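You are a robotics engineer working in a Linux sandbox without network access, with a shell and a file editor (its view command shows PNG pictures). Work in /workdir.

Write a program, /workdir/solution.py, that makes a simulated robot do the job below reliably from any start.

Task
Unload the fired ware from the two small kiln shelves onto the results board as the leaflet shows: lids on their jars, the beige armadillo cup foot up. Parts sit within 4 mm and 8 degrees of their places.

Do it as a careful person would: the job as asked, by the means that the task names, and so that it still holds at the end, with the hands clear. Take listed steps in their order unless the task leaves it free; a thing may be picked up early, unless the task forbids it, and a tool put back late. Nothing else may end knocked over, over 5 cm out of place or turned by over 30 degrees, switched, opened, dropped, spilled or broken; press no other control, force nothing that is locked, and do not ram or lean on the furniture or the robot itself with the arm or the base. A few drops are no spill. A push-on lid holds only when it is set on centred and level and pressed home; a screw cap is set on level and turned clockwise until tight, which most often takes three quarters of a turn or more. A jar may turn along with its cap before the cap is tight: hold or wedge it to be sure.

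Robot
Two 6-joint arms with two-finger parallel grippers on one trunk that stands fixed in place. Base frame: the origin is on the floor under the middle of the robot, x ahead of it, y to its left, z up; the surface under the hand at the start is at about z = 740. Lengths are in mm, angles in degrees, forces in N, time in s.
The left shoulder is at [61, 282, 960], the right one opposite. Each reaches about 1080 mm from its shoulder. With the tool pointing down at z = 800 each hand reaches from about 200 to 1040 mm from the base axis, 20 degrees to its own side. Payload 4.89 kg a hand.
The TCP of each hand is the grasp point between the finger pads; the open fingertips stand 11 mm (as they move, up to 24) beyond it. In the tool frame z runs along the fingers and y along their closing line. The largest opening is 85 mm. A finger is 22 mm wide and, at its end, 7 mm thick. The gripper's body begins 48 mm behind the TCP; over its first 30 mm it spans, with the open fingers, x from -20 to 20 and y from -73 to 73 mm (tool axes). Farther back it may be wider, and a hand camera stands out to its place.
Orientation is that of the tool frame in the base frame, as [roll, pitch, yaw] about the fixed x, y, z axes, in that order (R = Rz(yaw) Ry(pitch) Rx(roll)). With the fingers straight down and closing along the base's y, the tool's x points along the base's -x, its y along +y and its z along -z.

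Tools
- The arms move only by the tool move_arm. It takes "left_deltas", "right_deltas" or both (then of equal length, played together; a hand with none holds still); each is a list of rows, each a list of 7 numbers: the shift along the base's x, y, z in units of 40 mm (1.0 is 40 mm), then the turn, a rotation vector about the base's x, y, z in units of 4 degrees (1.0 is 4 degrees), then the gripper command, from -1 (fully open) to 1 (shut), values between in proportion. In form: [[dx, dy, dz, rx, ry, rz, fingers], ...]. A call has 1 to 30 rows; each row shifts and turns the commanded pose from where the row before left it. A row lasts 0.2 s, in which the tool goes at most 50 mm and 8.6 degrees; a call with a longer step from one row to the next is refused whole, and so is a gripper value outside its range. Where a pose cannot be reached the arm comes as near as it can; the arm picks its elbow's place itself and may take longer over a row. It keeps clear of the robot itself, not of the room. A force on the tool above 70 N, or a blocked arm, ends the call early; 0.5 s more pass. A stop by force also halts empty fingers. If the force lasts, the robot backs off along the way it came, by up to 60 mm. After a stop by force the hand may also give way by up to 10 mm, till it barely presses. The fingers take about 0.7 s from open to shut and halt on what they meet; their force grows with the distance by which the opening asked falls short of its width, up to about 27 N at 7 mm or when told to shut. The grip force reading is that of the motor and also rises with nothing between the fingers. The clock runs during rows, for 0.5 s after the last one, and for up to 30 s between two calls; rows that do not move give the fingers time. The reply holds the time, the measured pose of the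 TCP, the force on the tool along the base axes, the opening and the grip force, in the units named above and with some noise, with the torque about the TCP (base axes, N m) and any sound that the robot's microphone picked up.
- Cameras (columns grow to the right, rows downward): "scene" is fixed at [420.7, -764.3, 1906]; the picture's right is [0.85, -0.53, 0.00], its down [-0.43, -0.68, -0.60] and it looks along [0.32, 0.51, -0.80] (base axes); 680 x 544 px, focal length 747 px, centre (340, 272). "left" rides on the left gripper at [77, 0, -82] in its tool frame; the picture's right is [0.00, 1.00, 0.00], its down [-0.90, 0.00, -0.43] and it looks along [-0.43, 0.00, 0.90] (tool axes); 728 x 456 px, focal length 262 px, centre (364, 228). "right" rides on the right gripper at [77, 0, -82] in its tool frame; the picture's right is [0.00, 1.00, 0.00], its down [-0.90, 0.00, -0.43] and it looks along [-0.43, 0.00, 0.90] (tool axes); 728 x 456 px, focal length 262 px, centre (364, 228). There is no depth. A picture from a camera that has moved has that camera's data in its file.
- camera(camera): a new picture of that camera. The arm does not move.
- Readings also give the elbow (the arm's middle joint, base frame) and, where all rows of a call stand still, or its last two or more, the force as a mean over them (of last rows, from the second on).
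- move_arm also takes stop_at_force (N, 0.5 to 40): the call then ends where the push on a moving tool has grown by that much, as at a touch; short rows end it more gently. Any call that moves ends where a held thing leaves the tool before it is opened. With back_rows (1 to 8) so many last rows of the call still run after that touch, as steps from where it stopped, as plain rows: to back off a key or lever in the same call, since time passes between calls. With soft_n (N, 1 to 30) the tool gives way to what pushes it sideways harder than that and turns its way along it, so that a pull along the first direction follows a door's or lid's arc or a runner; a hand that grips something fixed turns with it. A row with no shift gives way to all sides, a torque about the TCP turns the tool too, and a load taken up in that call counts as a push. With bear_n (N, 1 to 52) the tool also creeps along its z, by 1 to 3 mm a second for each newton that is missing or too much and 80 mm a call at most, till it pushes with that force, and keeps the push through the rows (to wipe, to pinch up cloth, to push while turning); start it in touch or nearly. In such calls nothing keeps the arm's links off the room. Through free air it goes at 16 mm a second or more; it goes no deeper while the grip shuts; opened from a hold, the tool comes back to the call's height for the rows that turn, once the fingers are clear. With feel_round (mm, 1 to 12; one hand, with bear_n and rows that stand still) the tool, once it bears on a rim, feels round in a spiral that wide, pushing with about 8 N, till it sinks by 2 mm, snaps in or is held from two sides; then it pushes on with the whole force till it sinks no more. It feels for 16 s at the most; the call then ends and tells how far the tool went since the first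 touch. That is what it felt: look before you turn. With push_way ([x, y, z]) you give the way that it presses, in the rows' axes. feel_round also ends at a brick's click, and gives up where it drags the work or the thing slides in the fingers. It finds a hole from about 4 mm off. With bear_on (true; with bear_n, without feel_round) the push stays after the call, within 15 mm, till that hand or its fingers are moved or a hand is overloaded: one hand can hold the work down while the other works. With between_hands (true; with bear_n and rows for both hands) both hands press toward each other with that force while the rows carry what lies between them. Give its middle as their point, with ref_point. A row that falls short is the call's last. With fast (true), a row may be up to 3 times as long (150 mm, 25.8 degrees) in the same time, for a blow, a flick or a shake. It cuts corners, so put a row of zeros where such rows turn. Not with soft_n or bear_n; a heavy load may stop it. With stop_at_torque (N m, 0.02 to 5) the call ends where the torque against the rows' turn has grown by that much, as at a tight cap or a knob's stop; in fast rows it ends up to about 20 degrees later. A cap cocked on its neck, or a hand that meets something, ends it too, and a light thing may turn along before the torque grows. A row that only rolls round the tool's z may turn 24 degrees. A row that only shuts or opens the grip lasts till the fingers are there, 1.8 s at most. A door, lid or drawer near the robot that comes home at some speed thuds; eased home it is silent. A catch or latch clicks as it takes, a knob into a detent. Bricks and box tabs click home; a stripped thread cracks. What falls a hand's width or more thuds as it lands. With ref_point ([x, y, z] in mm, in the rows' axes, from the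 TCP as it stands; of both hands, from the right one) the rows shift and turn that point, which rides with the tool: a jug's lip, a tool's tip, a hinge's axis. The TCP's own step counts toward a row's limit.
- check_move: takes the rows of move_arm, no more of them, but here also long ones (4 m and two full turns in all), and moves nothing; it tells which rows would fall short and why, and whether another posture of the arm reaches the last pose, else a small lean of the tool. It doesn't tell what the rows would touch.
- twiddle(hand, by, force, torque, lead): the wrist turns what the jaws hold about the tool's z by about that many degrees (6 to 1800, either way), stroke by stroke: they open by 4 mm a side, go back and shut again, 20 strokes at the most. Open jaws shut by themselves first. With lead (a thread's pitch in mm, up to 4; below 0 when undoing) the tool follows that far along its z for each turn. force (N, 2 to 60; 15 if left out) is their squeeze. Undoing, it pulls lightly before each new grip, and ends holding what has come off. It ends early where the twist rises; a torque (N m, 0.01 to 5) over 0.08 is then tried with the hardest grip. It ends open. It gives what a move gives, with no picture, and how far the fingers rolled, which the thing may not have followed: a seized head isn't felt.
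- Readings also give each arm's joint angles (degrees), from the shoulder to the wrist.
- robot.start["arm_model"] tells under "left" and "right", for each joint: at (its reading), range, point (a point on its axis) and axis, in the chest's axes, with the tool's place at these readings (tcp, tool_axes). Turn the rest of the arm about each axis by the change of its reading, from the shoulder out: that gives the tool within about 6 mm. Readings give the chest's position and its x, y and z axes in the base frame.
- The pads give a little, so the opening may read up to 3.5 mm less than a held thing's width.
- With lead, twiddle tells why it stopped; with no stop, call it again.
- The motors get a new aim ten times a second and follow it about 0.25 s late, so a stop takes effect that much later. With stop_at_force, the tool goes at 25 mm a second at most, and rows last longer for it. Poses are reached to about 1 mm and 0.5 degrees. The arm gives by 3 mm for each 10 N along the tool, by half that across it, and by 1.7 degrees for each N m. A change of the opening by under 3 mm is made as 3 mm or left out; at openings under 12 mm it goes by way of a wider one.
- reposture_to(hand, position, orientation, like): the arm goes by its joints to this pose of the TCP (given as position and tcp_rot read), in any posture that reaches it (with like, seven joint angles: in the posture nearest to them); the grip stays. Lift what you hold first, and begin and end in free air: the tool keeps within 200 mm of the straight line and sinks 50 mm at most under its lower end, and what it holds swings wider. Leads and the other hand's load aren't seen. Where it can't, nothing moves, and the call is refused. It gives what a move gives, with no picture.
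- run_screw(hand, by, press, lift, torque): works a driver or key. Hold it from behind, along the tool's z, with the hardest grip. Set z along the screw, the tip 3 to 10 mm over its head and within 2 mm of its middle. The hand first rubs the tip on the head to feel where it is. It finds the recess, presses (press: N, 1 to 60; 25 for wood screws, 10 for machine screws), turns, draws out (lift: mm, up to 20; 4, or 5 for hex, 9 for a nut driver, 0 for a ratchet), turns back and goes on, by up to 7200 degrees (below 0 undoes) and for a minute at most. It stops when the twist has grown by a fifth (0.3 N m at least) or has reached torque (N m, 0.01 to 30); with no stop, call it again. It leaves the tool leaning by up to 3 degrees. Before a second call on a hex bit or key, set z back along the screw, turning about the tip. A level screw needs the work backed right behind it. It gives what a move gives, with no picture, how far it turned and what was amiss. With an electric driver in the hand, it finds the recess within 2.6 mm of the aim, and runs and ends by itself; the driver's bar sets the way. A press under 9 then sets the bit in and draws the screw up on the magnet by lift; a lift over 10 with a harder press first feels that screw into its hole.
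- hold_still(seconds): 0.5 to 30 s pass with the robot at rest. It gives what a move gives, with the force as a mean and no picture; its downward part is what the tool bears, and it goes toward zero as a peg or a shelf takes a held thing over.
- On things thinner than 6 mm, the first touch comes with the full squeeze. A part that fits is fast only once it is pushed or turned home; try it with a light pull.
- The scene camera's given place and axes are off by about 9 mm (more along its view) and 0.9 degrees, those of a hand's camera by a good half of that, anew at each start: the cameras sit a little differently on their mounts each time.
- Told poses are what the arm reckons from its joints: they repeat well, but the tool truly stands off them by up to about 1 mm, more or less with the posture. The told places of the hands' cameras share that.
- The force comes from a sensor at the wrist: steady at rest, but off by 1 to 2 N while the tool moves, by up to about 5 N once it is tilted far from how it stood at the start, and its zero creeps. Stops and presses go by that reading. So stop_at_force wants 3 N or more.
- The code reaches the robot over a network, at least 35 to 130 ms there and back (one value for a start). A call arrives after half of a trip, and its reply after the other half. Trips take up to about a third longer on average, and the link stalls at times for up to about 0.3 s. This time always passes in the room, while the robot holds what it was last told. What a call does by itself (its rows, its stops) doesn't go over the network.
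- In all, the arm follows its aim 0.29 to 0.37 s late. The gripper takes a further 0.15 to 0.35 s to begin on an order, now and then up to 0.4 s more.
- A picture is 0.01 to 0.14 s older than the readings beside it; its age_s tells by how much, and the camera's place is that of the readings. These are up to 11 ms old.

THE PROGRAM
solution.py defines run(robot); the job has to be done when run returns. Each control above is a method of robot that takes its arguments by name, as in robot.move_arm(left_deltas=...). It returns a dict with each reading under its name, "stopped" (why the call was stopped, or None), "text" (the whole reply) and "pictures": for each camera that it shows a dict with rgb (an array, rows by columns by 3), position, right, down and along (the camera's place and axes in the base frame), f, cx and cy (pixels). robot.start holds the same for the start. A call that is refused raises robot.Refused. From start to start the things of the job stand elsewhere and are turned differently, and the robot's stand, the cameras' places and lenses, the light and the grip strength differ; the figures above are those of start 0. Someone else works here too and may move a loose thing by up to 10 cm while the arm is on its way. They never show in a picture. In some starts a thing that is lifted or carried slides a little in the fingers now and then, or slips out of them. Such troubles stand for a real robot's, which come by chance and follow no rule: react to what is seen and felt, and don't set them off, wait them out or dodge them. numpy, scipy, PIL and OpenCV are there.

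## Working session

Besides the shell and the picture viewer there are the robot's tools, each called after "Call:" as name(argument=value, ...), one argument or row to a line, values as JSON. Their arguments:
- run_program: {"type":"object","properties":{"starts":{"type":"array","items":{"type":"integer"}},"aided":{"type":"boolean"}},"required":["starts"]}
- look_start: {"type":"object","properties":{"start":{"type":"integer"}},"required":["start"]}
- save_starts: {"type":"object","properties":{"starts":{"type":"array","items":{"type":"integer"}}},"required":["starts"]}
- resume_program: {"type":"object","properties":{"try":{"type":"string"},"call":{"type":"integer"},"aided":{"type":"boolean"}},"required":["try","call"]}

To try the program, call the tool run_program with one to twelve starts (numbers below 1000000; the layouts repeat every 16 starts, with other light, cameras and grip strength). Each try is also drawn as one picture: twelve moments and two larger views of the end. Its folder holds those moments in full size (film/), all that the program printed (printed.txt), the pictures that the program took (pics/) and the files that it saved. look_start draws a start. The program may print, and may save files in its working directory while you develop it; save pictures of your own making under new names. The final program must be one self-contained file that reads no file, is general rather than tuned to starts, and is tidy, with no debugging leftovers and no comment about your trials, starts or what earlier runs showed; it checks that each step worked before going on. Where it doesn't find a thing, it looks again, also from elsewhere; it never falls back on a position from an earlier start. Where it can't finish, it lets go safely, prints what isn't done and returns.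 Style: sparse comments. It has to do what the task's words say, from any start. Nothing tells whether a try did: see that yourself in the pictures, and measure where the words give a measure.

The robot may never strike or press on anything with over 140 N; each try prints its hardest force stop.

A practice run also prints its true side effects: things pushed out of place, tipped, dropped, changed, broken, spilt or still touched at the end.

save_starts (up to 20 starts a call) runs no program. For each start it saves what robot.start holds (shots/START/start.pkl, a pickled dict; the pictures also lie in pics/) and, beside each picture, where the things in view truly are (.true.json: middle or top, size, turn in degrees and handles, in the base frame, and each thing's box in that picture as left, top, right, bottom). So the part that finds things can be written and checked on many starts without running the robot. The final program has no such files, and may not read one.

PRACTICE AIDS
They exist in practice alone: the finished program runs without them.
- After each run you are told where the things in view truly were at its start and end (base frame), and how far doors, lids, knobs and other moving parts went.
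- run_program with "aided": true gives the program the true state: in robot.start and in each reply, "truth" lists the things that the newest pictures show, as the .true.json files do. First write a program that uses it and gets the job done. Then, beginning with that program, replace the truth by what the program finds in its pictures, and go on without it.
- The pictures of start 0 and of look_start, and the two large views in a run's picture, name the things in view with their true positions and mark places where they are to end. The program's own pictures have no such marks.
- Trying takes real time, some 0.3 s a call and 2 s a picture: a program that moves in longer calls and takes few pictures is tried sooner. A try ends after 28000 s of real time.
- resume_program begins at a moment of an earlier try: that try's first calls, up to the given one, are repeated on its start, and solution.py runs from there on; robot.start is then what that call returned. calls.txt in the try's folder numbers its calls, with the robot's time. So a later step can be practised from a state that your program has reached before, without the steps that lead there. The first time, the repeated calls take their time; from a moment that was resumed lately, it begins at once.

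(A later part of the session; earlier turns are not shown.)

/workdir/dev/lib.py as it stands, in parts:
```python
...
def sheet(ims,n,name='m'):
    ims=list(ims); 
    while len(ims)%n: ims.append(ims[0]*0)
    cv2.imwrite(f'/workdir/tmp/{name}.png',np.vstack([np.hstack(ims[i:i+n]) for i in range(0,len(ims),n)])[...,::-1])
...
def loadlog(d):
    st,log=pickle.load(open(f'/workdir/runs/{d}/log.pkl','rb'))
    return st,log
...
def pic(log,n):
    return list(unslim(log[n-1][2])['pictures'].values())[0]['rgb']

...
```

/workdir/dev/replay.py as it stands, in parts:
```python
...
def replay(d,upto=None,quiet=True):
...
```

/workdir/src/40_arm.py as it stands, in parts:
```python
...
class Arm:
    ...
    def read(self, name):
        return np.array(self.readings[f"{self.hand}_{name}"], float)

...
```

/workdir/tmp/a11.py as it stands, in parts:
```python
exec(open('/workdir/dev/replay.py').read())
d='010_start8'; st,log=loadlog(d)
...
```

Call:
run_program(
  starts=[8,16,17,18,19,20,21,22,23,27,28,29],
  aided=true,
)

```text
start 8: the program ran to its end; ended at 672 s after 331 calls; force stops 0; side effects: none; picture: runs/012_start8/film.png
truly, at the start (base frame, mm): results board middle [854.0, 41.0, 763.0], turned -85.0 degrees; armadillo cup middle [792.0, -250.0, 787.0], turned -102.0 degrees; armadillo cup middle [836.0, 476.0, 787.0], turned -113.0 degrees; armadillo cup middle [703.0, 391.0, 787.0], turned -113.0 degrees; armadillo cup middle [880.0, -268.0, 787.0], turned -102.0 degrees; spice jar middle [878.0, 318.0, 792.0], turned -113.0 degrees; spice jar lid middle [854.0, -395.0, 781.0], turned 168.0 degrees; spice jar middle [978.0, -288.0, 792.0], turned -102.0 degrees; spice jar lid middle [791.0, 354.0, 781.0], turned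 157.0 degrees; spice jar middle [952.0, -416.0, 792.0], turned -102.0 degrees; spice jar lid middle [753.0, 511.0, 781.0], turned 157.0 degrees; posy vase middle [928.0, 438.0, 806.0], turned -113.0 degrees; posy vase middle [916.0, -342.0, 806.0], turned -102.0 degrees; draw ring middle [766.0, -377.0, 772.0], turned -102.0 degrees; draw ring middle [769.0, 433.0, 772.0], turned -113.0 degrees; draw ring middle [823.0, -322.0, 772.0], turned -102.0 degrees
truly, at the end (base frame, mm): results board middle [854.0, 41.0, 763.0], turned -85.0 degrees; armadillo cup middle [838.0, 160.0, 776.0], turned -77.0 degrees; armadillo cup middle [845.0, 80.0, 776.0], turned -122.0 degrees; armadillo cup middle [852.0, 0.0, 776.0], turned -123.0 degrees; armadillo cup middle [857.0, -80.0, 776.0], turned -24.0 degrees; spice jar middle [919.0, 125.0, 781.0], turned -140.0 degrees; spice jar lid middle [918.0, 126.0, 817.0], turned 102.0 degrees; spice jar middle [927.0, 48.0, 781.0], turned 15.0 degrees; spice jar lid middle [928.0, 48.0, 817.0], turned 124.0 degrees; spice jar middle [932.0, -33.0, 781.0], turned -6.0 degrees; spice jar lid middle [933.0, -32.0, 817.0], turned 105.0 degrees; posy vase middle [914.0, 207.0, 795.0], turned -123.0 degrees; posy vase middle [939.0, -114.0, 795.0], turned -83.0 degrees; draw ring middle [763.0, 199.0, 769.0], turned -68.0 degrees; draw ring middle [768.0, 142.0, 769.0], turned -106.0 degrees; draw ring middle [772.0, 84.0, 769.0], turned -104.0 degrees
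Not done: []
calls 331 real 786

start 16: the program ran to its end; ended at 882 s after 386 calls; force stops 0; side effects: none; picture: runs/012_start16/film.png
truly, at the start (base frame, mm): results board middle [867.0, -39.0, 763.0], turned -90.0 degrees; armadillo cup middle [802.0, -357.0, 787.0], turned -85.0 degrees; armadillo cup middle [876.0, 361.0, 787.0], turned -92.0 degrees; armadillo cup middle [782.0, 234.0, 787.0], turned -92.0 degrees; armadillo cup middle [892.0, -349.0, 787.0], turned -85.0 degrees; spice jar middle [971.0, 228.0, 792.0], turned -92.0 degrees; spice jar lid middle [904.0, -478.0, 781.0], turned -175.0 degrees; spice jar middle [992.0, -339.0, 792.0], turned -85.0 degrees; spice jar lid middle [876.0, 231.0, 781.0], turned 178.0 degrees; spice jar middle [1004.0, -469.0, 792.0], turned -85.0 degrees; spice jar lid middle [786.0, 364.0, 781.0], turned 178.0 degrees; posy vase middle [976.0, 357.0, 806.0], turned -92.0 degrees; posy vase middle [948.0, -409.0, 806.0], turned -85.0 degrees; draw ring middle [814.0, -486.0, 772.0], turned -85.0 degrees; draw ring middle [829.0, 298.0, 772.0], turned -92.0 degrees; draw ring middle [853.0, -417.0, 772.0], turned -85.0 degrees
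truly, at the end (base frame, mm): results board middle [867.0, -39.0, 763.0], turned -90.0 degrees; armadillo cup middle [860.0, 81.0, 776.0], turned 73.0 degrees; armadillo cup middle [860.0, 0.0, 776.0], turned -105.0 degrees; armadillo cup middle [861.0, -80.0, 776.0], turned -146.0 degrees; armadillo cup middle [862.0, -159.0, 776.0], turned -150.0 degrees; spice jar middle [938.0, 41.0, 781.0], turned -121.0 degrees; spice jar lid middle [938.0, 41.0, 817.0], turned -136.0 degrees; spice jar middle [939.0, -39.0, 781.0], turned 26.0 degrees; spice jar lid middle [939.0, -39.0, 817.0], turned 140.0 degrees; spice jar middle [938.0, -119.0, 781.0], turned 9.0 degrees; spice jar lid middle [939.0, -119.0, 817.0], turned -177.0 degrees; posy vase middle [938.0, 122.0, 795.0], turned -114.0 degrees; posy vase middle [967.0, -281.0, 777.0], turned 128.0 degrees; draw ring middle [787.0, 125.0, 769.0], turned -36.0 degrees; draw ring middle [788.0, 67.0, 769.0], turned -78.0 degrees; draw ring middle [788.0, 10.0, 769.0], turned -82.0 degrees
teal vase: it is not where it was
teal vase: there is no room to grasp it
teal vase: there is no room to grasp it
teal vase: there is no room to grasp it
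teal vase: there is no room to grasp it
teal vase: there is no room to grasp it
teal vase: there is no room to grasp it
teal vase: there is no room to grasp it
teal vase: there is no room to grasp it
teal vase: there is no room to grasp it
teal vase: there is no room to grasp it
teal vase: there is no room to grasp it
teal vase: there is no room to grasp it
teal vase: there is no room to grasp it
teal vase: there is no room to grasp it
teal vase: there is no room to grasp it
teal vase: there is no room to grasp it
teal vase: there is no room to grasp it
teal vase: there is no room to grasp it
teal vase: there is no room to grasp it
teal vase: there is no room to grasp it
teal vase: there is no room to grasp it
Not done: ['teal vase']
calls 386 real 977

start 17: the program ran to its end; ended at 728 s after 346 calls; force stops 0; side effects: none; picture: runs/012_start17/film.png
truly, at the start (base frame, mm): results board middle [812.0, -52.0, 763.0], turned -94.0 degrees; armadillo cup middle [830.0, -360.0, 787.0], turned -80.0 degrees; armadillo cup middle [841.0, 371.0, 787.0], turned -93.0 degrees; armadillo cup middle [745.0, 245.0, 787.0], turned -93.0 degrees; armadillo cup middle [919.0, -344.0, 787.0], turned -80.0 degrees; spice jar middle [935.0, 236.0, 792.0], turned -93.0 degrees; spice jar lid middle [941.0, -472.0, 781.0], turned -170.0 degrees; spice jar middle [1017.0, -327.0, 792.0], turned -80.0 degrees; spice jar lid middle [840.0, 241.0, 781.0], turned 177.0 degrees; spice jar middle [1040.0, -455.0, 792.0], turned -80.0 degrees; spice jar lid middle [751.0, 375.0, 781.0], turned 177.0 degrees; posy vase middle [941.0, 366.0, 806.0], turned -93.0 degrees; posy vase middle [979.0, -399.0, 806.0], turned -80.0 degrees; draw ring middle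 [853.0, -488.0, 772.0], turned -80.0 degrees; draw ring middle [793.0, 308.0, 772.0], turned -93.0 degrees; draw ring middle [886.0, -416.0, 772.0], turned -80.0 degrees
truly, at the end (base frame, mm): results board middle [812.0, -52.0, 763.0], turned -94.0 degrees; armadillo cup middle [815.0, 68.0, 776.0], turned 69.0 degrees; armadillo cup middle [810.0, -12.0, 776.0], turned -91.0 degrees; armadillo cup middle [803.0, -91.0, 776.0], turned 153.0 degrees; armadillo cup middle [796.0, -172.0, 776.0], turned 138.0 degrees; spice jar middle [891.0, 22.0, 781.0], turned -124.0 degrees; spice jar lid middle [892.0, 22.0, 817.0], turned -133.0 degrees; spice jar middle [885.0, -57.0, 781.0], turned -80.0 degrees; spice jar lid middle [885.0, -58.0, 817.0], turned 143.0 degrees; spice jar middle [877.0, -138.0, 781.0], turned -79.0 degrees; spice jar lid middle [878.0, -138.0, 817.0], turned 127.0 degrees; posy vase middle [898.0, 102.0, 795.0], turned -107.0 degrees; posy vase middle [873.0, -218.0, 795.0], turned -94.0 degrees; draw ring middle [747.0, 118.0, 769.0], turned -66.0 degrees; draw ring middle [743.0, 61.0, 769.0], turned -115.0 degrees; draw ring middle [738.0, 3.0, 769.0], turned -83.0 degrees
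black jar: there is no room to grasp it
black jar: there is no room to grasp it
black jar: there is no room to grasp it
black jar: there is no room to grasp it
black jar: there is no room to grasp it
black jar: there is no room to grasp it
black jar: there is no room to grasp it
black jar: there is no room to grasp it
black jar: there is no room to grasp it
black jar: there is no room to grasp it
black jar: there is no room to grasp it
cream ring: it is not where it was
Not done: []
calls 346 real 821

start 18: the program ran to its end; ended at 687 s after 341 calls; force stops 0; side effects: none; picture: runs/012_start18/film.png
truly, at the start (base frame, mm): results board middle [839.0, 44.0, 763.0], turned -98.0 degrees; armadillo cup middle [762.0, -255.0, 787.0], turned -86.0 degrees; armadillo cup middle [934.0, 463.0, 787.0], turned -93.0 degrees; armadillo cup middle [836.0, 339.0, 787.0], turned -93.0 degrees; armadillo cup middle [852.0, -248.0, 787.0], turned -86.0 degrees; spice jar middle [1026.0, 328.0, 792.0], turned -93.0 degrees; spice jar lid middle [862.0, -378.0, 781.0], turned -176.0 degrees; spice jar middle [951.0, -240.0, 792.0], turned -86.0 degrees; spice jar lid middle [931.0, 333.0, 781.0], turned 177.0 degrees; spice jar middle [961.0, -370.0, 792.0], turned -86.0 degrees; spice jar lid middle [844.0, 468.0, 781.0], turned 177.0 degrees; posy vase middle [1034.0, 457.0, 806.0], turned -93.0 degrees; posy vase middle [906.0, -309.0, 806.0], turned -86.0 degrees; draw ring middle [772.0, -385.0, 772.0], turned -86.0 degrees; draw ring middle [885.0, 401.0, 772.0], turned -93.0 degrees; draw ring middle [812.0, -316.0, 772.0], turned -86.0 degrees
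truly, at the end (base frame, mm): results board middle [839.0, 44.0, 763.0], turned -98.0 degrees; armadillo cup middle [850.0, 164.0, 776.0], turned 106.0 degrees; armadillo cup middle [838.0, 84.0, 776.0], turned -115.0 degrees; armadillo cup middle [828.0, 5.0, 776.0], turned -128.0 degrees; armadillo cup middle [816.0, -74.0, 776.0], turned -8.0 degrees; spice jar middle [921.0, 113.0, 781.0], turned -91.0 degrees; spice jar lid middle [921.0, 113.0, 817.0], turned 175.0 degrees; spice jar middle [910.0, 33.0, 781.0], turned -108.0 degrees; spice jar lid middle [910.0, 33.0, 817.0], turned 142.0 degrees; spice jar middle [899.0, -47.0, 781.0], turned 9.0 degrees; spice jar lid middle [899.0, -47.0, 817.0], turned 131.0 degrees; posy vase middle [934.0, 192.0, 795.0], turned -91.0 degrees; posy vase middle [887.0, -125.0, 795.0], turned -92.0 degrees; draw ring middle [786.0, 218.0, 769.0], turned -43.0 degrees; draw ring middle [777.0, 161.0, 769.0], turned -100.0 degrees; draw ring middle [769.0, 103.0, 769.0], turned -94.0 degrees
red cup: it is not where it was
Not done: []
calls 341 real 790

start 19: the program ran to its end; ended at 652 s after 322 calls; force stops 0; side effects: none; picture: runs/012_start19/film.png
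truly, at the start (base frame, mm): results board middle [787.0, -17.0, 763.0], turned -102.0 degrees; armadillo cup middle [702.0, -304.0, 787.0], turned -88.0 degrees; armadillo cup middle [790.0, 437.0, 787.0], turned -93.0 degrees; armadillo cup middle [693.0, 312.0, 787.0], turned -93.0 degrees; armadillo cup middle [792.0, -301.0, 787.0], turned -88.0 degrees; spice jar middle [882.0, 301.0, 792.0], turned -93.0 degrees; spice jar lid middle [796.0, -431.0, 781.0], turned -178.0 degrees; spice jar middle [892.0, -298.0, 792.0], turned -88.0 degrees; spice jar lid middle [788.0, 307.0, 781.0], turned 177.0 degrees; spice jar middle [896.0, -427.0, 792.0], turned -88.0 degrees; spice jar lid middle [700.0, 441.0, 781.0], turned 177.0 degrees; posy vase middle [889.0, 431.0, 806.0], turned -93.0 degrees; posy vase middle [844.0, -364.0, 806.0], turned -88.0 degrees; draw ring middle [706.0, -434.0, 772.0], turned -88.0 degrees; draw ring middle [741.0, 374.0, 772.0], turned -93.0 degrees; draw ring middle [749.0, -367.0, 772.0], turned -88.0 degrees
truly, at the end (base frame, mm): results board middle [787.0, -17.0, 763.0], turned -102.0 degrees; armadillo cup middle [805.0, 102.0, 776.0], turned 2.0 degrees; armadillo cup middle [790.0, 23.0, 776.0], turned -114.0 degrees; armadillo cup middle [773.0, -56.0, 776.0], turned -111.0 degrees; armadillo cup middle [757.0, -133.0, 776.0], turned 135.0 degrees; spice jar middle [873.0, 47.0, 781.0], turned -106.0 degrees; spice jar lid middle [874.0, 47.0, 817.0], turned -72.0 degrees; spice jar middle [856.0, -32.0, 781.0], turned -68.0 degrees; spice jar lid middle [857.0, -31.0, 817.0], turned 139.0 degrees; spice jar middle [841.0, -110.0, 781.0], turned -114.0 degrees; spice jar lid middle [841.0, -110.0, 817.0],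 turned 128.0 degrees; posy vase middle [891.0, 126.0, 795.0], turned -114.0 degrees; posy vase middle [826.0, -189.0, 795.0], turned -90.0 degrees; draw ring middle [744.0, 160.0, 769.0], turned -45.0 degrees; draw ring middle [732.0, 103.0, 769.0], turned -95.0 degrees; draw ring middle [721.0, 46.0, 769.0], turned -101.0 degrees
blue lid: it is not where it was
Not done: []
calls 322 real 758

start 20: the program ran to its end; ended at 733 s after 343 calls; force stops 0; side effects: none; picture: runs/012_start20/film.png
truly, at the start (base frame, mm): results board middle [849.0, 12.0, 763.0], turned -97.0 degrees; armadillo cup middle [809.0, -294.0, 787.0], turned -101.0 degrees; armadillo cup middle [883.0, 439.0, 787.0], turned -99.0 degrees; armadillo cup middle [773.0, 326.0, 787.0], turned -99.0 degrees; armadillo cup middle [898.0, -311.0, 787.0], turned -101.0 degrees; spice jar middle [961.0, 295.0, 792.0], turned -99.0 degrees; spice jar lid middle [872.0, -439.0, 781.0], turned 169.0 degrees; spice jar middle [996.0, -331.0, 792.0], turned -101.0 degrees; spice jar lid middle [867.0, 310.0, 781.0], turned 171.0 degrees; spice jar middle [970.0, -458.0, 792.0], turned -101.0 degrees; spice jar lid middle [794.0, 454.0, 781.0], turned 171.0 degrees; posy vase middle [982.0, 423.0, 806.0], turned -99.0 degrees; posy vase middle [934.0, -385.0, 806.0], turned -101.0 degrees; draw ring middle [784.0, -421.0, 772.0], turned -101.0 degrees; draw ring middle [828.0, 382.0, 772.0], turned -99.0 degrees; draw ring middle [841.0, -366.0, 772.0], turned -101.0 degrees
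truly, at the end (base frame, mm): results board middle [849.0, 12.0, 763.0], turned -97.0 degrees; armadillo cup middle [858.0, 132.0, 776.0], turned -73.0 degrees; armadillo cup middle [849.0, 53.0, 776.0], turned -51.0 degrees; armadillo cup middle [839.0, -26.0, 776.0], turned -113.0 degrees; armadillo cup middle [829.0, -106.0, 776.0], turned -7.0 degrees; spice jar middle [931.0, 83.0, 781.0], turned -124.0 degrees; spice jar lid middle [931.0, 83.0, 817.0], turned -136.0 degrees; spice jar middle [921.0, 2.0, 781.0], turned -90.0 degrees; spice jar lid middle [922.0, 2.0, 817.0], turned 136.0 degrees; spice jar middle [911.0, -75.0, 781.0], turned -11.0 degrees; spice jar lid middle [912.0, -76.0, 817.0], turned 122.0 degrees; posy vase middle [942.0, 163.0, 795.0], turned -137.0 degrees; posy vase middle [903.0, -156.0, 795.0], turned -99.0 degrees; draw ring middle [793.0, 185.0, 769.0], turned -54.0 degrees; draw ring middle [786.0, 128.0, 769.0], turned -97.0 degrees; draw ring middle [779.0, 70.0, 769.0], turned -111.0 degrees
  [147 ['stopped in row 10 (left hand): the held thing left the tool; the commanded pose is now the measured one']]
white vase: it has slipped
white vase: there is no room to grasp it
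white vase: there is no room to grasp it
white vase: there is no room to grasp it
white vase: there is no room to grasp it
white vase: there is no room to grasp it
white vase: there is no room to grasp it
white vase: there is no room to grasp it
white vase: there is no room to grasp it
white vase: there is no room to grasp it
Not done: []
calls 343 real 837

start 21: the program ran to its end; ended at 807 s after 371 calls; force stops 0; side effects: none; picture: runs/012_start21/film.png
truly, at the start (base frame, mm): results board middle [851.0, -104.0, 763.0], turned -91.0 degrees; armadillo cup middle [745.0, -388.0, 787.0], turned -103.0 degrees; armadillo cup middle [814.0, 329.0, 787.0], turned -73.0 degrees; armadillo cup middle [765.0, 179.0, 787.0], turned -73.0 degrees; armadillo cup middle [832.0, -407.0, 787.0], turned -103.0 degrees; spice jar middle [947.0, 233.0, 792.0], turned -73.0 degrees; spice jar lid middle [804.0, -534.0, 781.0], turned 167.0 degrees; spice jar middle [930.0, -429.0, 792.0], turned -103.0 degrees; spice jar lid middle [856.0, 206.0, 781.0], turned -163.0 degrees; spice jar middle [902.0, -556.0, 792.0], turned -103.0 degrees; spice jar lid middle [728.0, 304.0, 781.0], turned -163.0 degrees; posy vase middle [910.0, 358.0, 806.0], turned -73.0 degrees; posy vase middle [867.0, -482.0, 806.0], turned -103.0 degrees; draw ring middle [716.0, -514.0, 772.0], turned -103.0 degrees; draw ring middle [789.0, 254.0, 772.0], turned -73.0 degrees; draw ring middle [774.0, -461.0, 772.0], turned -103.0 degrees
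truly, at the end (base frame, mm): results board middle [851.0, -104.0, 763.0], turned -91.0 degrees; armadillo cup middle [846.0, 16.0, 776.0], turned 66.0 degrees; armadillo cup middle [846.0, -64.0, 776.0], turned -152.0 degrees; armadillo cup middle [844.0, -144.0, 776.0], turned -120.0 degrees; armadillo cup middle [844.0, -224.0, 776.0], turned 129.0 degrees; spice jar middle [923.0, -24.0, 781.0], turned -104.0 degrees; spice jar lid middle [923.0, -23.0, 817.0], turned -160.0 degrees; spice jar middle [922.0, -103.0, 781.0], turned 28.0 degrees; spice jar lid middle [923.0, -103.0, 817.0], turned 158.0 degrees; spice jar middle [922.0, -185.0, 781.0], turned -96.0 degrees; spice jar lid middle [922.0, -186.0, 817.0], turned 146.0 degrees; posy vase middle [925.0, 56.0, 795.0], turned -108.0 degrees; posy vase middle [921.0, -265.0, 795.0], turned -85.0 degrees; draw ring middle [773.0, 62.0, 769.0], turned -80.0 degrees; draw ring middle [774.0, 5.0, 769.0], turned -59.0 degrees; draw ring middle [773.0, -55.0, 769.0], turned -93.0 degrees
beige cup: the board has moved
beige cup: the board has moved
Not done: []
calls 371 real 900

start 22: the program ran to its end; ended at 774 s after 378 calls; force stops 0; side effects: none; picture: runs/012_start22/film.png
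truly, at the start (base frame, mm): results board middle [840.0, 73.0, 763.0], turned -90.0 degrees; armadillo cup middle [713.0, -250.0, 787.0], turned -87.0 degrees; armadillo cup middle [824.0, 497.0, 787.0], turned -84.0 degrees; armadillo cup middle [748.0, 358.0, 787.0], turned -84.0 degrees; armadillo cup middle [802.0, -245.0, 787.0], turned -87.0 degrees; spice jar middle [937.0, 378.0, 792.0], turned -84.0 degrees; spice jar lid middle [809.0, -375.0, 781.0], turned -177.0 degrees; spice jar middle [902.0, -240.0, 792.0], turned -87.0 degrees; spice jar lid middle [843.0, 368.0, 781.0], turned -174.0 degrees; spice jar middle [909.0, -370.0, 792.0], turned -87.0 degrees; spice jar lid middle [735.0, 488.0, 781.0], turned -174.0 degrees; posy vase middle [924.0, 507.0, 806.0], turned -84.0 degrees; posy vase middle [856.0, -308.0, 806.0], turned -87.0 degrees; draw ring middle [719.0, -380.0, 772.0], turned -87.0 degrees; draw ring middle [786.0, 427.0, 772.0], turned -84.0 degrees; draw ring middle [761.0, -313.0, 772.0], turned -87.0 degrees
truly, at the end (base frame, mm): results board middle [840.0, 73.0, 763.0], turned -90.0 degrees; armadillo cup middle [834.0, 193.0, 776.0], turned -56.0 degrees; armadillo cup middle [835.0, 113.0, 776.0], turned -100.0 degrees; armadillo cup middle [835.0, 34.0, 776.0], turned -96.0 degrees; armadillo cup middle [834.0, -47.0, 776.0], turned 9.0 degrees; spice jar middle [913.0, 153.0, 781.0], turned -98.0 degrees; spice jar lid middle [913.0, 154.0, 817.0], turned -167.0 degrees; spice jar middle [912.0, 74.0, 781.0], turned -91.0 degrees; spice jar lid middle [912.0, 75.0, 817.0], turned 156.0 degrees; spice jar middle [913.0, -6.0, 781.0], turned -1.0 degrees; spice jar lid middle [914.0, -7.0, 817.0], turned 137.0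 degrees; posy vase middle [914.0, 233.0, 795.0], turned -100.0 degrees; posy vase middle [913.0, -86.0, 795.0], turned -57.0 degrees; draw ring middle [762.0, 238.0, 769.0], turned -41.0 degrees; draw ring middle [763.0, 180.0, 769.0], turned -82.0 degrees; draw ring middle [763.0, 122.0, 769.0], turned -89.0 degrees
black jar: it does not go home
  [261 ['left hand out of reach, approached as far as the arm can: row 2 (row 2: joint 3 at its end (1 is at the shoulder); short by 7.0 mm and 4.0 degrees)']]
beige cup: the left hand did not arrive (it fell short)
Not done: []
calls 378 real 866

start 23: the program ran to its end; ended at 4417 s after 1111 calls; force stops 0; side effects: none; picture: runs/012_start23/film.png
truly, at the start (base frame, mm): results board middle [763.0, -23.0, 763.0], turned -93.0 degrees; armadillo cup middle [782.0, -362.0, 787.0], turned -90.0 degrees; armadillo cup middle [867.0, 393.0, 787.0], turned -98.0 degrees; armadillo cup middle [759.0, 278.0, 787.0], turned -98.0 degrees; armadillo cup middle [872.0, -361.0, 787.0], turned -90.0 degrees; spice jar middle [947.0, 250.0, 792.0], turned -98.0 degrees; spice jar lid middle [872.0, -491.0, 781.0], turned -180.0 degrees; spice jar middle [972.0, -361.0, 792.0], turned -90.0 degrees; spice jar lid middle [853.0, 264.0, 781.0], turned 172.0 degrees; spice jar middle [972.0, -491.0, 792.0], turned -90.0 degrees; spice jar lid middle [778.0, 406.0, 781.0], turned 172.0 degrees; posy vase middle [966.0, 379.0, 806.0], turned -98.0 degrees; posy vase middle [922.0, -426.0, 806.0], turned -90.0 degrees; draw ring middle [782.0, -492.0, 772.0], turned -90.0 degrees; draw ring middle [813.0, 335.0, 772.0], turned -98.0 degrees; draw ring middle [827.0, -427.0, 772.0], turned -90.0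 degrees
truly, at the end (base frame, mm): results board middle [763.0, -23.0, 763.0], turned -93.0 degrees; armadillo cup middle [764.0, 97.0, 776.0], turned 73.0 degrees; armadillo cup middle [760.0, 18.0, 776.0], turned -111.0 degrees; armadillo cup middle [755.0, -62.0, 776.0], turned -103.0 degrees; armadillo cup middle [752.0, -143.0, 776.0], turned 145.0 degrees; spice jar middle [839.0, 53.0, 781.0], turned -82.0 degrees; spice jar lid middle [839.0, 53.0, 817.0], turned -84.0 degrees; spice jar middle [834.0, -27.0, 781.0], turned -178.0 degrees; spice jar lid middle [834.0, -26.0, 817.0], turned 150.0 degrees; spice jar middle [830.0, -106.0, 781.0], turned -115.0 degrees; spice jar lid middle [831.0, -105.0, 817.0], turned 126.0 degrees; posy vase middle [845.0, 134.0, 795.0], turned -112.0 degrees; posy vase middle [827.0, -187.0, 795.0], turned -71.0 degrees; draw ring middle [694.0, 145.0, 769.0], turned -46.0 degrees; draw ring middle [691.0, 88.0, 769.0], turned -97.0 degrees; draw ring middle [688.0, 29.0, 769.0], turned -86.0 degrees
blue jar: it does not go home
beige cup: it is not where it was
beige cup: it is not where it was
beige cup: it is not where it was
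beige cup: it is not where it was
beige cup: it is not where it was
beige cup: there is no room to grasp it
beige cup: there is no room to grasp it
beige cup: there is no room to grasp it
beige cup: there is no room to grasp it
beige cup: there is no room to grasp it
cone pack: there is no room to grasp it
cone pack: there is no room to grasp it
cone pack: there is no room to grasp it
cone pack: there is no room to grasp it
cone pack: there is no room to grasp it
cone pack: there is no room to grasp it
cone pack: there is no room to grasp it
cone pack: there is no room to grasp it
cone pack: there is no room to grasp it
cone pack: there is no room to grasp it
cone pack: there is no room to grasp it
beige cup: it is not where it was
beige cup: it is not where it was
beige cup: it is not where it was
Not done: ['beige cup']
calls 1111 real 6017

start 27: the program ran to its end; ended at 667 s after 336 calls; force stops 0; side effects: none; picture: runs/012_start27/film.png
truly, at the start (base frame, mm): results board middle [796.0, -67.0, 763.0], turned -89.0 degrees; armadillo cup middle [824.0, -353.0, 787.0], turned -107.0 degrees; armadillo cup middle [867.0, 387.0, 787.0], turned -102.0 degrees; armadillo cup middle [751.0, 279.0, 787.0], turned -102.0 degrees; armadillo cup middle [910.0, -379.0, 787.0], turned -107.0 degrees; spice jar middle [937.0, 239.0, 792.0], turned -102.0 degrees; spice jar lid middle [872.0, -504.0, 781.0], turned 163.0 degrees; spice jar middle [1006.0, -408.0, 792.0], turned -107.0 degrees; spice jar lid middle [844.0, 259.0, 781.0], turned 168.0 degrees; spice jar middle [968.0, -533.0, 792.0], turned -107.0 degrees; spice jar lid middle [779.0, 406.0, 781.0], turned 168.0 degrees; posy vase middle [964.0, 366.0, 806.0],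 turned -102.0 degrees; posy vase middle [939.0, -456.0, 806.0], turned -107.0 degrees; draw ring middle [786.0, -478.0, 772.0], turned -107.0 degrees; draw ring middle [809.0, 333.0, 772.0], turned -102.0 degrees; draw ring middle [848.0, -429.0, 772.0], turned -107.0 degrees
truly, at the end (base frame, mm): results board middle [796.0, -67.0, 763.0], turned -89.0 degrees; armadillo cup middle [786.0, 53.0, 776.0], turned -95.0 degrees; armadillo cup middle [789.0, -27.0, 776.0], turned -111.0 degrees; armadillo cup middle [791.0, -107.0, 776.0], turned -98.0 degrees; armadillo cup middle [793.0, -186.0, 776.0], turned -54.0 degrees; spice jar middle [865.0, 16.0, 781.0], turned -119.0 degrees; spice jar lid middle [865.0, 16.0, 817.0], turned -166.0 degrees; spice jar middle [868.0, -65.0, 781.0], turned -179.0 degrees; spice jar lid middle [869.0, -65.0, 817.0], turned 132.0 degrees; spice jar middle [869.0, -145.0, 781.0], turned -122.0 degrees; spice jar lid middle [870.0, -144.0, 817.0], turned 116.0 degrees; posy vase middle [865.0, 96.0, 795.0], turned -107.0 degrees; posy vase middle [873.0, -224.0, 795.0], turned -91.0 degrees; draw ring middle [714.0, 96.0, 769.0], turned -87.0 degrees; draw ring middle [715.0, 38.0, 769.0], turned -91.0 degrees; draw ring middle [717.0, -19.0, 769.0], turned -104.0 degrees
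beige cup: it is not where it was
Not done: []
calls 336 real 788

start 28: the program ran to its end; ended at 744 s after 348 calls; force stops 0; side effects: none; picture: runs/012_start28/film.png
truly, at the start (base frame, mm): results board middle [859.0, -84.0, 763.0], turned -85.0 degrees; armadillo cup middle [782.0, -427.0, 787.0], turned -78.0 degrees; armadillo cup middle [831.0, 334.0, 787.0], turned -101.0 degrees; armadillo cup middle [717.0, 224.0, 787.0], turned -101.0 degrees; armadillo cup middle [871.0, -408.0, 787.0], turned -78.0 degrees; spice jar middle [903.0, 187.0, 792.0], turned -101.0 degrees; spice jar lid middle [897.0, -536.0, 781.0], turned -168.0 degrees; spice jar middle [968.0, -388.0, 792.0], turned -78.0 degrees; spice jar lid middle [810.0, 205.0, 781.0], turned 169.0 degrees; spice jar middle [995.0, -515.0, 792.0], turned -78.0 degrees; spice jar lid middle [743.0, 352.0, 781.0], turned 169.0 degrees; posy vase middle [929.0, 314.0, 806.0], turned -101.0 degrees; posy vase middle [933.0, -462.0, 806.0], turned -78.0 degrees; draw ring middle [809.0, -554.0, 772.0], turned -78.0 degrees; draw ring middle [774.0, 279.0, 772.0], turned -101.0 degrees; draw ring middle [840.0, -481.0, 772.0], turned -78.0 degrees
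truly, at the end (base frame, mm): results board middle [859.0, -84.0, 763.0], turned -85.0 degrees; armadillo cup middle [844.0, 36.0, 776.0], turned -7.0 degrees; armadillo cup middle [851.0, -45.0, 776.0], turned -102.0 degrees; armadillo cup middle [857.0, -124.0, 776.0], turned -138.0 degrees; armadillo cup middle [863.0, -204.0, 776.0], turned -155.0 degrees; spice jar middle [924.0, 1.0, 781.0], turned -123.0 degrees; spice jar lid middle [924.0, 1.0, 817.0], turned -88.0 degrees; spice jar middle [932.0, -78.0, 781.0], turned 21.0 degrees; spice jar lid middle [932.0, -78.0, 817.0], turned 131.0 degrees; spice jar middle [938.0, -158.0, 781.0], turned -82.0 degrees; spice jar lid middle [939.0, -158.0, 817.0], turned 159.0 degrees; posy vase middle [919.0, 81.0, 795.0], turned -135.0 degrees; posy vase middle [945.0, -238.0, 795.0], turned -68.0 degrees; draw ring middle [769.0, 74.0, 769.0], turned -51.0 degrees; draw ring middle [773.0, 16.0, 769.0], turned -87.0 degrees; draw ring middle [778.0, -43.0, 769.0], turned -68.0 degrees
Not done: []
calls 348 real 825

start 29: the program ran to its end; ended at 673 s after 345 calls; force stops 0; side effects: none; picture: runs/012_start29/film.png
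truly, at the start (base frame, mm): results board middle [811.0, -12.0, 763.0], turned -100.0 degrees; armadillo cup middle [815.0, -315.0, 787.0], turned -96.0 degrees; armadillo cup middle [821.0, 438.0, 787.0], turned -85.0 degrees; armadillo cup middle [743.0, 301.0, 787.0], turned -85.0 degrees; armadillo cup middle [905.0, -325.0, 787.0], turned -96.0 degrees; spice jar middle [932.0, 318.0, 792.0], turned -85.0 degrees; spice jar lid middle [891.0, -454.0, 781.0], turned 174.0 degrees; spice jar middle [1004.0, -336.0, 792.0], turned -96.0 degrees; spice jar lid middle [837.0, 309.0, 781.0], turned -175.0 degrees; spice jar middle [990.0, -465.0, 792.0], turned -96.0 degrees; spice jar lid middle [731.0, 430.0, 781.0], turned -175.0 degrees; posy vase middle [920.0, 447.0, 806.0], turned -85.0 degrees; posy vase middle [947.0, -395.0, 806.0], turned -96.0 degrees; draw ring middle [801.0, -445.0, 772.0], turned -96.0 degrees; draw ring middle [782.0, 370.0, 772.0], turned -85.0 degrees; draw ring middle [853.0, -385.0, 772.0], turned -96.0 degrees
truly, at the end (base frame, mm): results board middle [811.0, -12.0, 763.0], turned -100.0 degrees; armadillo cup middle [827.0, 108.0, 776.0], turned 82.0 degrees; armadillo cup middle [812.0, 29.0, 776.0], turned -110.0 degrees; armadillo cup middle [797.0, -51.0, 776.0], turned -93.0 degrees; armadillo cup middle [783.0, -129.0, 776.0], turned 155.0 degrees; spice jar middle [896.0, 54.0, 781.0], turned -114.0 degrees; spice jar lid middle [896.0, 54.0, 817.0], turned -147.0 degrees; spice jar middle [881.0, -25.0, 781.0], turned -72.0 degrees; spice jar lid middle [881.0, -25.0, 817.0], turned 149.0 degrees; spice jar middle [865.0, -105.0, 781.0], turned -128.0 degrees; spice jar lid middle [865.0, -104.0, 817.0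], turned 135.0 degrees; posy vase middle [912.0, 133.0, 795.0], turned -105.0 degrees; posy vase middle [853.0, -183.0, 795.0], turned -96.0 degrees; draw ring middle [765.0, 165.0, 769.0], turned -49.0 degrees; draw ring middle [753.0, 108.0, 769.0], turned -89.0 degrees; draw ring middle [744.0, 51.0, 769.0], turned -105.0 degrees
amber lid: it does not go home
Not done: []
calls 345 real 798
```

```bash
cd /workdir; python3 dev/events.py $(ls runs | grep 012_) | cut -c1-140 | awk '!/held/ || /==/' | head -70; echo; for s in 16 17 20; do echo "== $s"; grep -n -E "^(TROUBLE|SEARCH|weak|   hunt.*vase|after slip)" runs/012_start$s/notes.txt | uniq -f1 | head -12; done
```

```text
== 012_start16
75 t 169.4 posy vase moved [948.0, -409.0, 806.0] -> [981.0, -349.0, 806.0] -93.0 -85.0 0
82 t 186.8 posy vase moved [981.0, -349.0, 806.0] -> [967.0, -281.0, 777.0] 128.0 -93.0 127
168 t 353.6 posy vase moved [938.0, 122.0, 810.0] -> [938.0, 122.0, 795.0] -114.0 -114.0 0
== 012_start17
104 t 226.0 spice jar moved [879.0, -138.0, 781.0] -> [877.0, -138.0, 781.0] -79.0 -78.0 0
118 t 250.5 posy vase moved [897.0, 102.0, 810.0] -> [898.0, 102.0, 795.0] -107.0 -107.0 0
205 t 440.9 draw ring moved [853.0, -488.0, 772.0] -> [908.0, -485.0, 772.0] -79.0 -80.0 0
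== 012_start18
213 t 424.9 armadillo cup moved [836.0, 339.0, 787.0] -> [907.0, 332.0, 787.0] -94.0 -93.0 0
== 012_start19
89 t 190.8 spice jar lid moved [796.0, -431.0, 781.0] -> [824.0, -417.0, 781.0] -177.0 -178.0 0
128 t 265.4 spice jar moved [858.0, -31.0, 781.0] -> [856.0, -32.0, 781.0] -68.0 -66.0 0
154 t 315.5 posy vase moved [890.0, 125.0, 898.0] -> [891.0, 125.0, 810.0] -114.0 -114.0 0
158 t 321.8 posy vase moved [891.0, 125.0, 810.0] -> [891.0, 126.0, 795.0] -114.0 -114.0 0
173 t 348.2 posy vase moved [826.0, -189.0, 810.0] -> [826.0, -189.0, 795.0] -90.0 -89.0 0
== 012_start20
7 t 18.8 draw ring moved [828.0, 382.0, 772.0] -> [924.0, 367.0, 772.0] -99.0 -99.0 0
32 t 63.2 draw ring moved [841.0, -366.0, 772.0] -> [784.0, -421.0, 772.0] -101.0 -101.0 0
60 t 137.3 draw ring moved [828.0, 382.0, 772.0] -> [924.0, 367.0, 772.0] -99.0 -99.0 0
77 t 168.1 draw ring moved [841.0, -366.0, 772.0] -> [784.0, -421.0, 772.0] -101.0 -101.0 0
80 t 172.9 draw ring moved [828.0, 382.0, 772.0] -> [924.0, 367.0, 772.0] -99.0 -99.0 0
93 t 203.9 draw ring moved [841.0, -366.0, 772.0] -> [784.0, -421.0, 772.0] -101.0 -101.0 0
99 t 216.1 draw ring moved [828.0, 382.0, 772.0] -> [924.0, 367.0, 772.0] -99.0 -99.0 0
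132 t 280.2 draw ring moved [841.0, -366.0, 772.0] -> [784.0, -421.0, 772.0] -101.0 -101.0 0
136 t 284.6 draw ring moved [828.0, 382.0, 772.0] -> [924.0, 367.0, 772.0] -99.0 -99.0 0
140 t 293.9 draw ring moved [841.0, -366.0, 772.0] -> [784.0, -421.0, 772.0] -101.0 -101.0 0
142 t 299.0 draw ring moved [828.0, 382.0, 772.0] -> [924.0, 367.0, 772.0] -99.0 -99.0 0
151 t 314.9 draw ring moved [924.0, 367.0, 772.0] -> [922.0, 365.0, 772.0] -97.0 -99.0 0
155 t 321.0 draw ring moved [841.0, -366.0, 772.0] -> [784.0, -421.0, 772.0] -101.0 -101.0 0
188 t 410.9 draw ring moved [828.0, 382.0, 772.0] -> [922.0, 365.0, 772.0] -97.0 -99.0 0
218 t 471.2 draw ring moved [841.0, -366.0, 772.0] -> [784.0, -421.0, 772.0] -101.0 -101.0 0
224 t 486.0 draw ring moved [828.0, 382.0, 772.0] -> [922.0, 365.0, 772.0] -97.0 -99.0 0
232 t 509.0 draw ring moved [841.0, -366.0, 772.0] -> [784.0, -421.0, 772.0] -101.0 -101.0 0
234 t 515.2 draw ring moved [828.0, 382.0, 772.0] -> [922.0, 365.0, 772.0] -97.0 -99.0 0
243 t 534.3 draw ring moved [841.0, -366.0, 772.0] -> [784.0, -421.0, 772.0] -101.0 -101.0 0
== 012_start21
== 012_start22
186 t 376.8 posy vase moved [924.0, 507.0, 806.0] -> [913.0, 234.0, 898.0] -102.0 -84.0 1
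188 t 379.2 posy vase moved [913.0, 234.0, 898.0] -> [913.0, 234.0, 810.0] -102.0 -102.0 0
192 t 385.1 posy vase moved [913.0, 234.0, 810.0] -> [914.0, 233.0, 795.0] -100.0 -102.0 0
203 t 405.6 posy vase moved [913.0, -87.0, 899.0] -> [913.0, -87.0, 810.0] -57.0 -57.0 0
207 t 411.7 posy vase moved [913.0, -87.0, 810.0] -> [913.0, -86.0, 795.0] -57.0 -57.0 0
== 012_start23
170 t 338.2 posy vase moved [966.0, 379.0, 806.0] -> [846.0, 133.0, 898.0] -111.0 -98.0 0
172 t 340.6 posy vase moved [846.0, 133.0, 898.0] -> [845.0, 133.0, 811.0] -112.0 -111.0 0
176 t 346.7 posy vase moved [845.0, 133.0, 811.0] -> [845.0, 134.0, 795.0] -112.0 -112.0 0
== 012_start27
159 t 320.4 posy vase moved [939.0, -456.0, 806.0] -> [871.0, -224.0, 898.0] -91.0 -107.0 1
161 t 322.9 posy vase moved [871.0, -224.0, 898.0] -> [872.0, -224.0, 810.0] -91.0 -91.0 0
165 t 329.0 posy vase moved [872.0, -224.0, 810.0] -> [873.0, -224.0, 795.0] -91.0 -91.0 0
211 t 416.0 armadillo cup moved [910.0, -379.0, 787.0] -> [978.0, -441.0, 787.0] -106.0 -107.0 0
== 012_start28
166 t 348.8 posy vase moved [919.0, 81.0, 810.0] -> [919.0, 81.0, 795.0] -135.0 -135.0 0
177 t 370.6 posy vase moved [944.0, -238.0, 898.0] -> [945.0, -238.0, 810.0] -67.0 -67.0 1
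181 t 377.0 posy vase moved [945.0, -238.0, 810.0] -> [945.0, -238.0, 795.0] -68.0 -67.0 0
== 012_start29
134 t 266.9 spice jar moved [868.0, -103.0, 781.0] -> [866.0, -105.0, 781.0] -128.0 -125.0 0
171 t 333.5 posy vase moved [912.0, 133.0, 898.0] -> [912.0, 133.0, 810.0] -105.0 -105.0 0
175 t 339.3 posy vase moved [912.0, 133.0, 810.0] -> [912.0, 133.0, 795.0] -105.0 -105.0 0
== 012_start8
160 t 330.9 posy vase moved [928.0, 438.0, 806.0] -> [914.0, 206.0, 898.0] -122.0 -113.0 0
162 t 333.2 posy vase moved [914.0, 206.0, 898.0] -> [913.0, 206.0, 810.0] -122.0 -122.0 0
166 t 339.1 posy vase moved [913.0, 206.0, 810.0] -> [914.0, 207.0, 795.0] -123.0 -122.0 0
175 t 357.8 posy vase moved [916.0, -342.0, 806.0] -> [939.0, -114.0, 898.0] -83.0 -102.0 0
177 t 360.1 posy vase moved [939.0, -114.0, 898.0] -> [939.0, -113.0, 811.0] -83.0 -83.0 0
181 t 366.0 posy vase moved [939.0, -113.0, 811.0] -> [939.0, -114.0, 795.0] -83.0 -83.0 0

== 16
26:   hunt white vase 0.66 [976.6 357.3 765. ] [ 0. -0.  1.]
40:   hunt teal vase 0.72 [ 948.3 -408.3  765. ] [-0. -0.  1.]
195:TROUBLE it is not where it was
196:SEARCH teal vase [ 948.3 -408.3  805.7]
200:   hunt teal vase 0.39 [ 994.6 -313.6  767.5] [-0.5  0.9 -0.2]
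201:   hunt teal vase 0.38 [ 994.8 -313.7  767.7] [-0.5  0.9 -0.2]
221:   hunt teal vase 0.53 [ 987.1 -315.1  774.1] [-0.4  0.9 -0.3]
223:TROUBLE there is no room to grasp it
287:weak teal vase 0.39 shown 0.75
335:weak teal vase 0.24 shown 0.70
369:weak teal vase 0.24 shown 1.00
394:weak teal vase 0.29 shown 0.74
== 17
26:   hunt white vase 0.64 [940.7 365.5 765. ] [ 0. -0.  1.]
39:   hunt teal vase 0.73 [ 979.5 -399.7  765. ] [-0. -0.  1.]
61:TROUBLE there is no room to grasp it
255:TROUBLE it is not where it was
256:SEARCH cream ring [ 852.8 -488.3  772.5]
== 20
26:   hunt white vase 0.63 [982.5 422.9 765. ] [0. 0. 1.]
40:   hunt teal vase 0.66 [ 934.2 -384.8  765. ] [-0.  0.  1.]
169:TROUBLE it has slipped
170:after slip 0.0 [955.1 280.1 943.4]
171:SEARCH white vase [959.4 283.  898.9]
175:   hunt white vase 0.78 [964.2 381.8 790.6] [-0.5  0.9 -0.1]
177:TROUBLE there is no room to grasp it
```

```bash
cd /workdir; awk '/===== black jar/,/===== blue lid/' runs/012_start16/notes.txt | head -60 | cut -c1-110; python3 - <<'E'
exec(open('/workdir/dev/replay.py').read())
d='012_start16'; st,log=loadlog(d)
ims=[]
for n in range(56,84):
    nm,kw,r=log[n-1]
    if nm=='camera':
        T=[t['centre'] for t in r['truth'] if t['name']=='posy vase' and t['centre'][1]<0]
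        print(n,kw['camera'],T); im=pic(log,n).copy(); cv2.putText(im,str(n),(10,30),0,1,(255,255,0),2); ims.append(cv2.resize(im,(485,304),interpolation=cv2.INTER_AREA))
    else: print('   ',n,r['t'],r['right_position'],r['right_tcp_rot'],r['right_contact_force'])
sheet(ims[-9:],3)
E
```

```text
===== black jar 124.2
way black jar right 4.3
  [59 pic right]
pick black jar 0.86 [ 991.5 -338.5  765. ] [0.  0.3 0. ]
width 53.0 [-0.1 -0.9  0.1]
  [62 pic right]
landing black jar goal 2.8
  [66 pic right]
grip 0.51 [0. 0. 0.] [0. 0. 0.]
board 0.77 shown 0.40 [-0.3  0.2  0. ]
  [68 pic right]
grip 0.55 [0. 0. 0.] [0. 0. 0.]
board 0.82 shown 0.34 [-0.5 -0.3  0. ]
down True gap -0.2 [0.1 0.9 0.3] 53.0
  [72 pic right]
board 0.80 shown 0.43 [ 0.3 -0.2  0. ]
placed black jar 0.78 [ 0.1 -0.6  0.2] tilt 0.2
===== amber jar 159.3
way amber jar right 3.4
  [75 pic right]
pick amber jar 0.85 [1003.3 -468.3  765. ] [-0.9  0.7  0. ]
width 52.7 [ 0.  -0.1 -0.1]
  [78 pic right]
landing amber jar goal 2.2
  [82 pic right]
grip 0.79 [-5.5  0.1 16.3] [-0.4  0.1 -0.1]
board 0.78 shown 0.51 [0.2 0.5 0. ]
  [84 pic right]
grip 0.80 [0. 0. 0.] [0. 0. 0.]
board 0.79 shown 0.34 [-0.5 -0.5  0. ]
down True gap 0.1 [0.  0.7 0.1] 52.4
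  [88 pic right]
board 0.80 shown 0.49 [0.4 0.2 0. ]
placed amber jar 0.72 [ 1.1 -0.6 -1.5] tilt 2.2
===== blue lid 195.1
===== black jar 847.9
===== amber jar 847.9
===== blue lid 847.9
56 left [[948.0, -409.0, 806.0]]
    57 128.9 [620.1, -399.6, 1019.6] [-179.9, -19.9, -25.4] [0.2, -0.2, -0.3]
    58 133.5 [987.9, -334.6, 856.7] [179.9, -29.7, -48.2] [0.3, -0.5, 0.5]
59 right [[948.0, -409.0, 806.0]]
    60 136.5 [987.6, -335.0, 811.7] [179.9, -29.7, -48.2] [0.1, -0.8, -0.2]
    61 138.9 [987.7, -334.9, 811.8] [-179.9, -30.2, -48.3] [-0.1, -0.9, 0.1]
62 right [[948.0, -409.0, 806.0]]
    63 140.6 [987.6, -335.0, 831.5] [-179.9, -30.2, -48.3] [0.6, -0.6, -1.5]
    64 147.5 [948.6, -111.6, 911.0] [158.2, -4.7, 121.5] [0.4, 0.2, -1.2]
    65 150.7 [936.5, -43.0, 904.8] [-179.8, -30.0, 62.1] [0.7, 1.2, -1.1]
66 right [[948.0, -409.0, 806.0]]
    67 153.1 [936.6, -43.1, 817.1] [-179.8, -30.0, 62.2] [0.6, 1.0, -1.0]
68 right [[948.0, -409.0, 806.0]]
    69 155.8 [936.4, -43.6, 800.6] [-179.9, -30.2, 62.3] [0.1, 0.9, 0.3]
    70 157.5 [936.4, -43.5, 800.6] [-179.9, -30.2, 62.3] [0.5, 0.9, 0.0]
    71 159.3 [936.4, -43.6, 855.6] [-179.9, -30.2, 62.3] [0.4, 0.9, -0.3]
72 right [[948.0, -409.0, 806.0]]
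    73 166.4 [989.1, -383.3, 890.5] [-164.2, -4.6, -88.2] [-0.3, 0.0, 0.0]
    74 169.4 [1002.2, -466.0, 858.0] [-179.9, -20.0, -36.5] [0.1, -0.4, 0.0]
75 right [[981.0, -349.0, 806.0]]
    76 172.5 [1001.2, -466.3, 813.3] [-179.9, -20.0, -36.0] [0.0, -0.3, 0.0]
    77 174.4 [1001.1, -466.3, 813.5] [-179.9, -20.0, -36.0] [0.0, -0.1, -0.1]
78 right [[981.0, -349.0, 806.0]]
    79 176.2 [1001.3, -465.9, 832.9] [-179.9, -20.0, -36.0] [-0.1, -0.3, -1.8]
    80 183.2 [954.6, -218.3, 912.2] [164.4, 1.8, 129.6] [0.1, 0.5, -1.3]
    81 186.8 [936.5, -122.2, 906.2] [-179.8, -20.1, 54.6] [0.1, 0.5, -0.9]
82 right [[967.0, -281.0, 777.0]]
    83 189.0 [936.7, -122.4, 835.7] [-179.8, -20.1, 54.7] [0.5, 0.2, -1.0]
```

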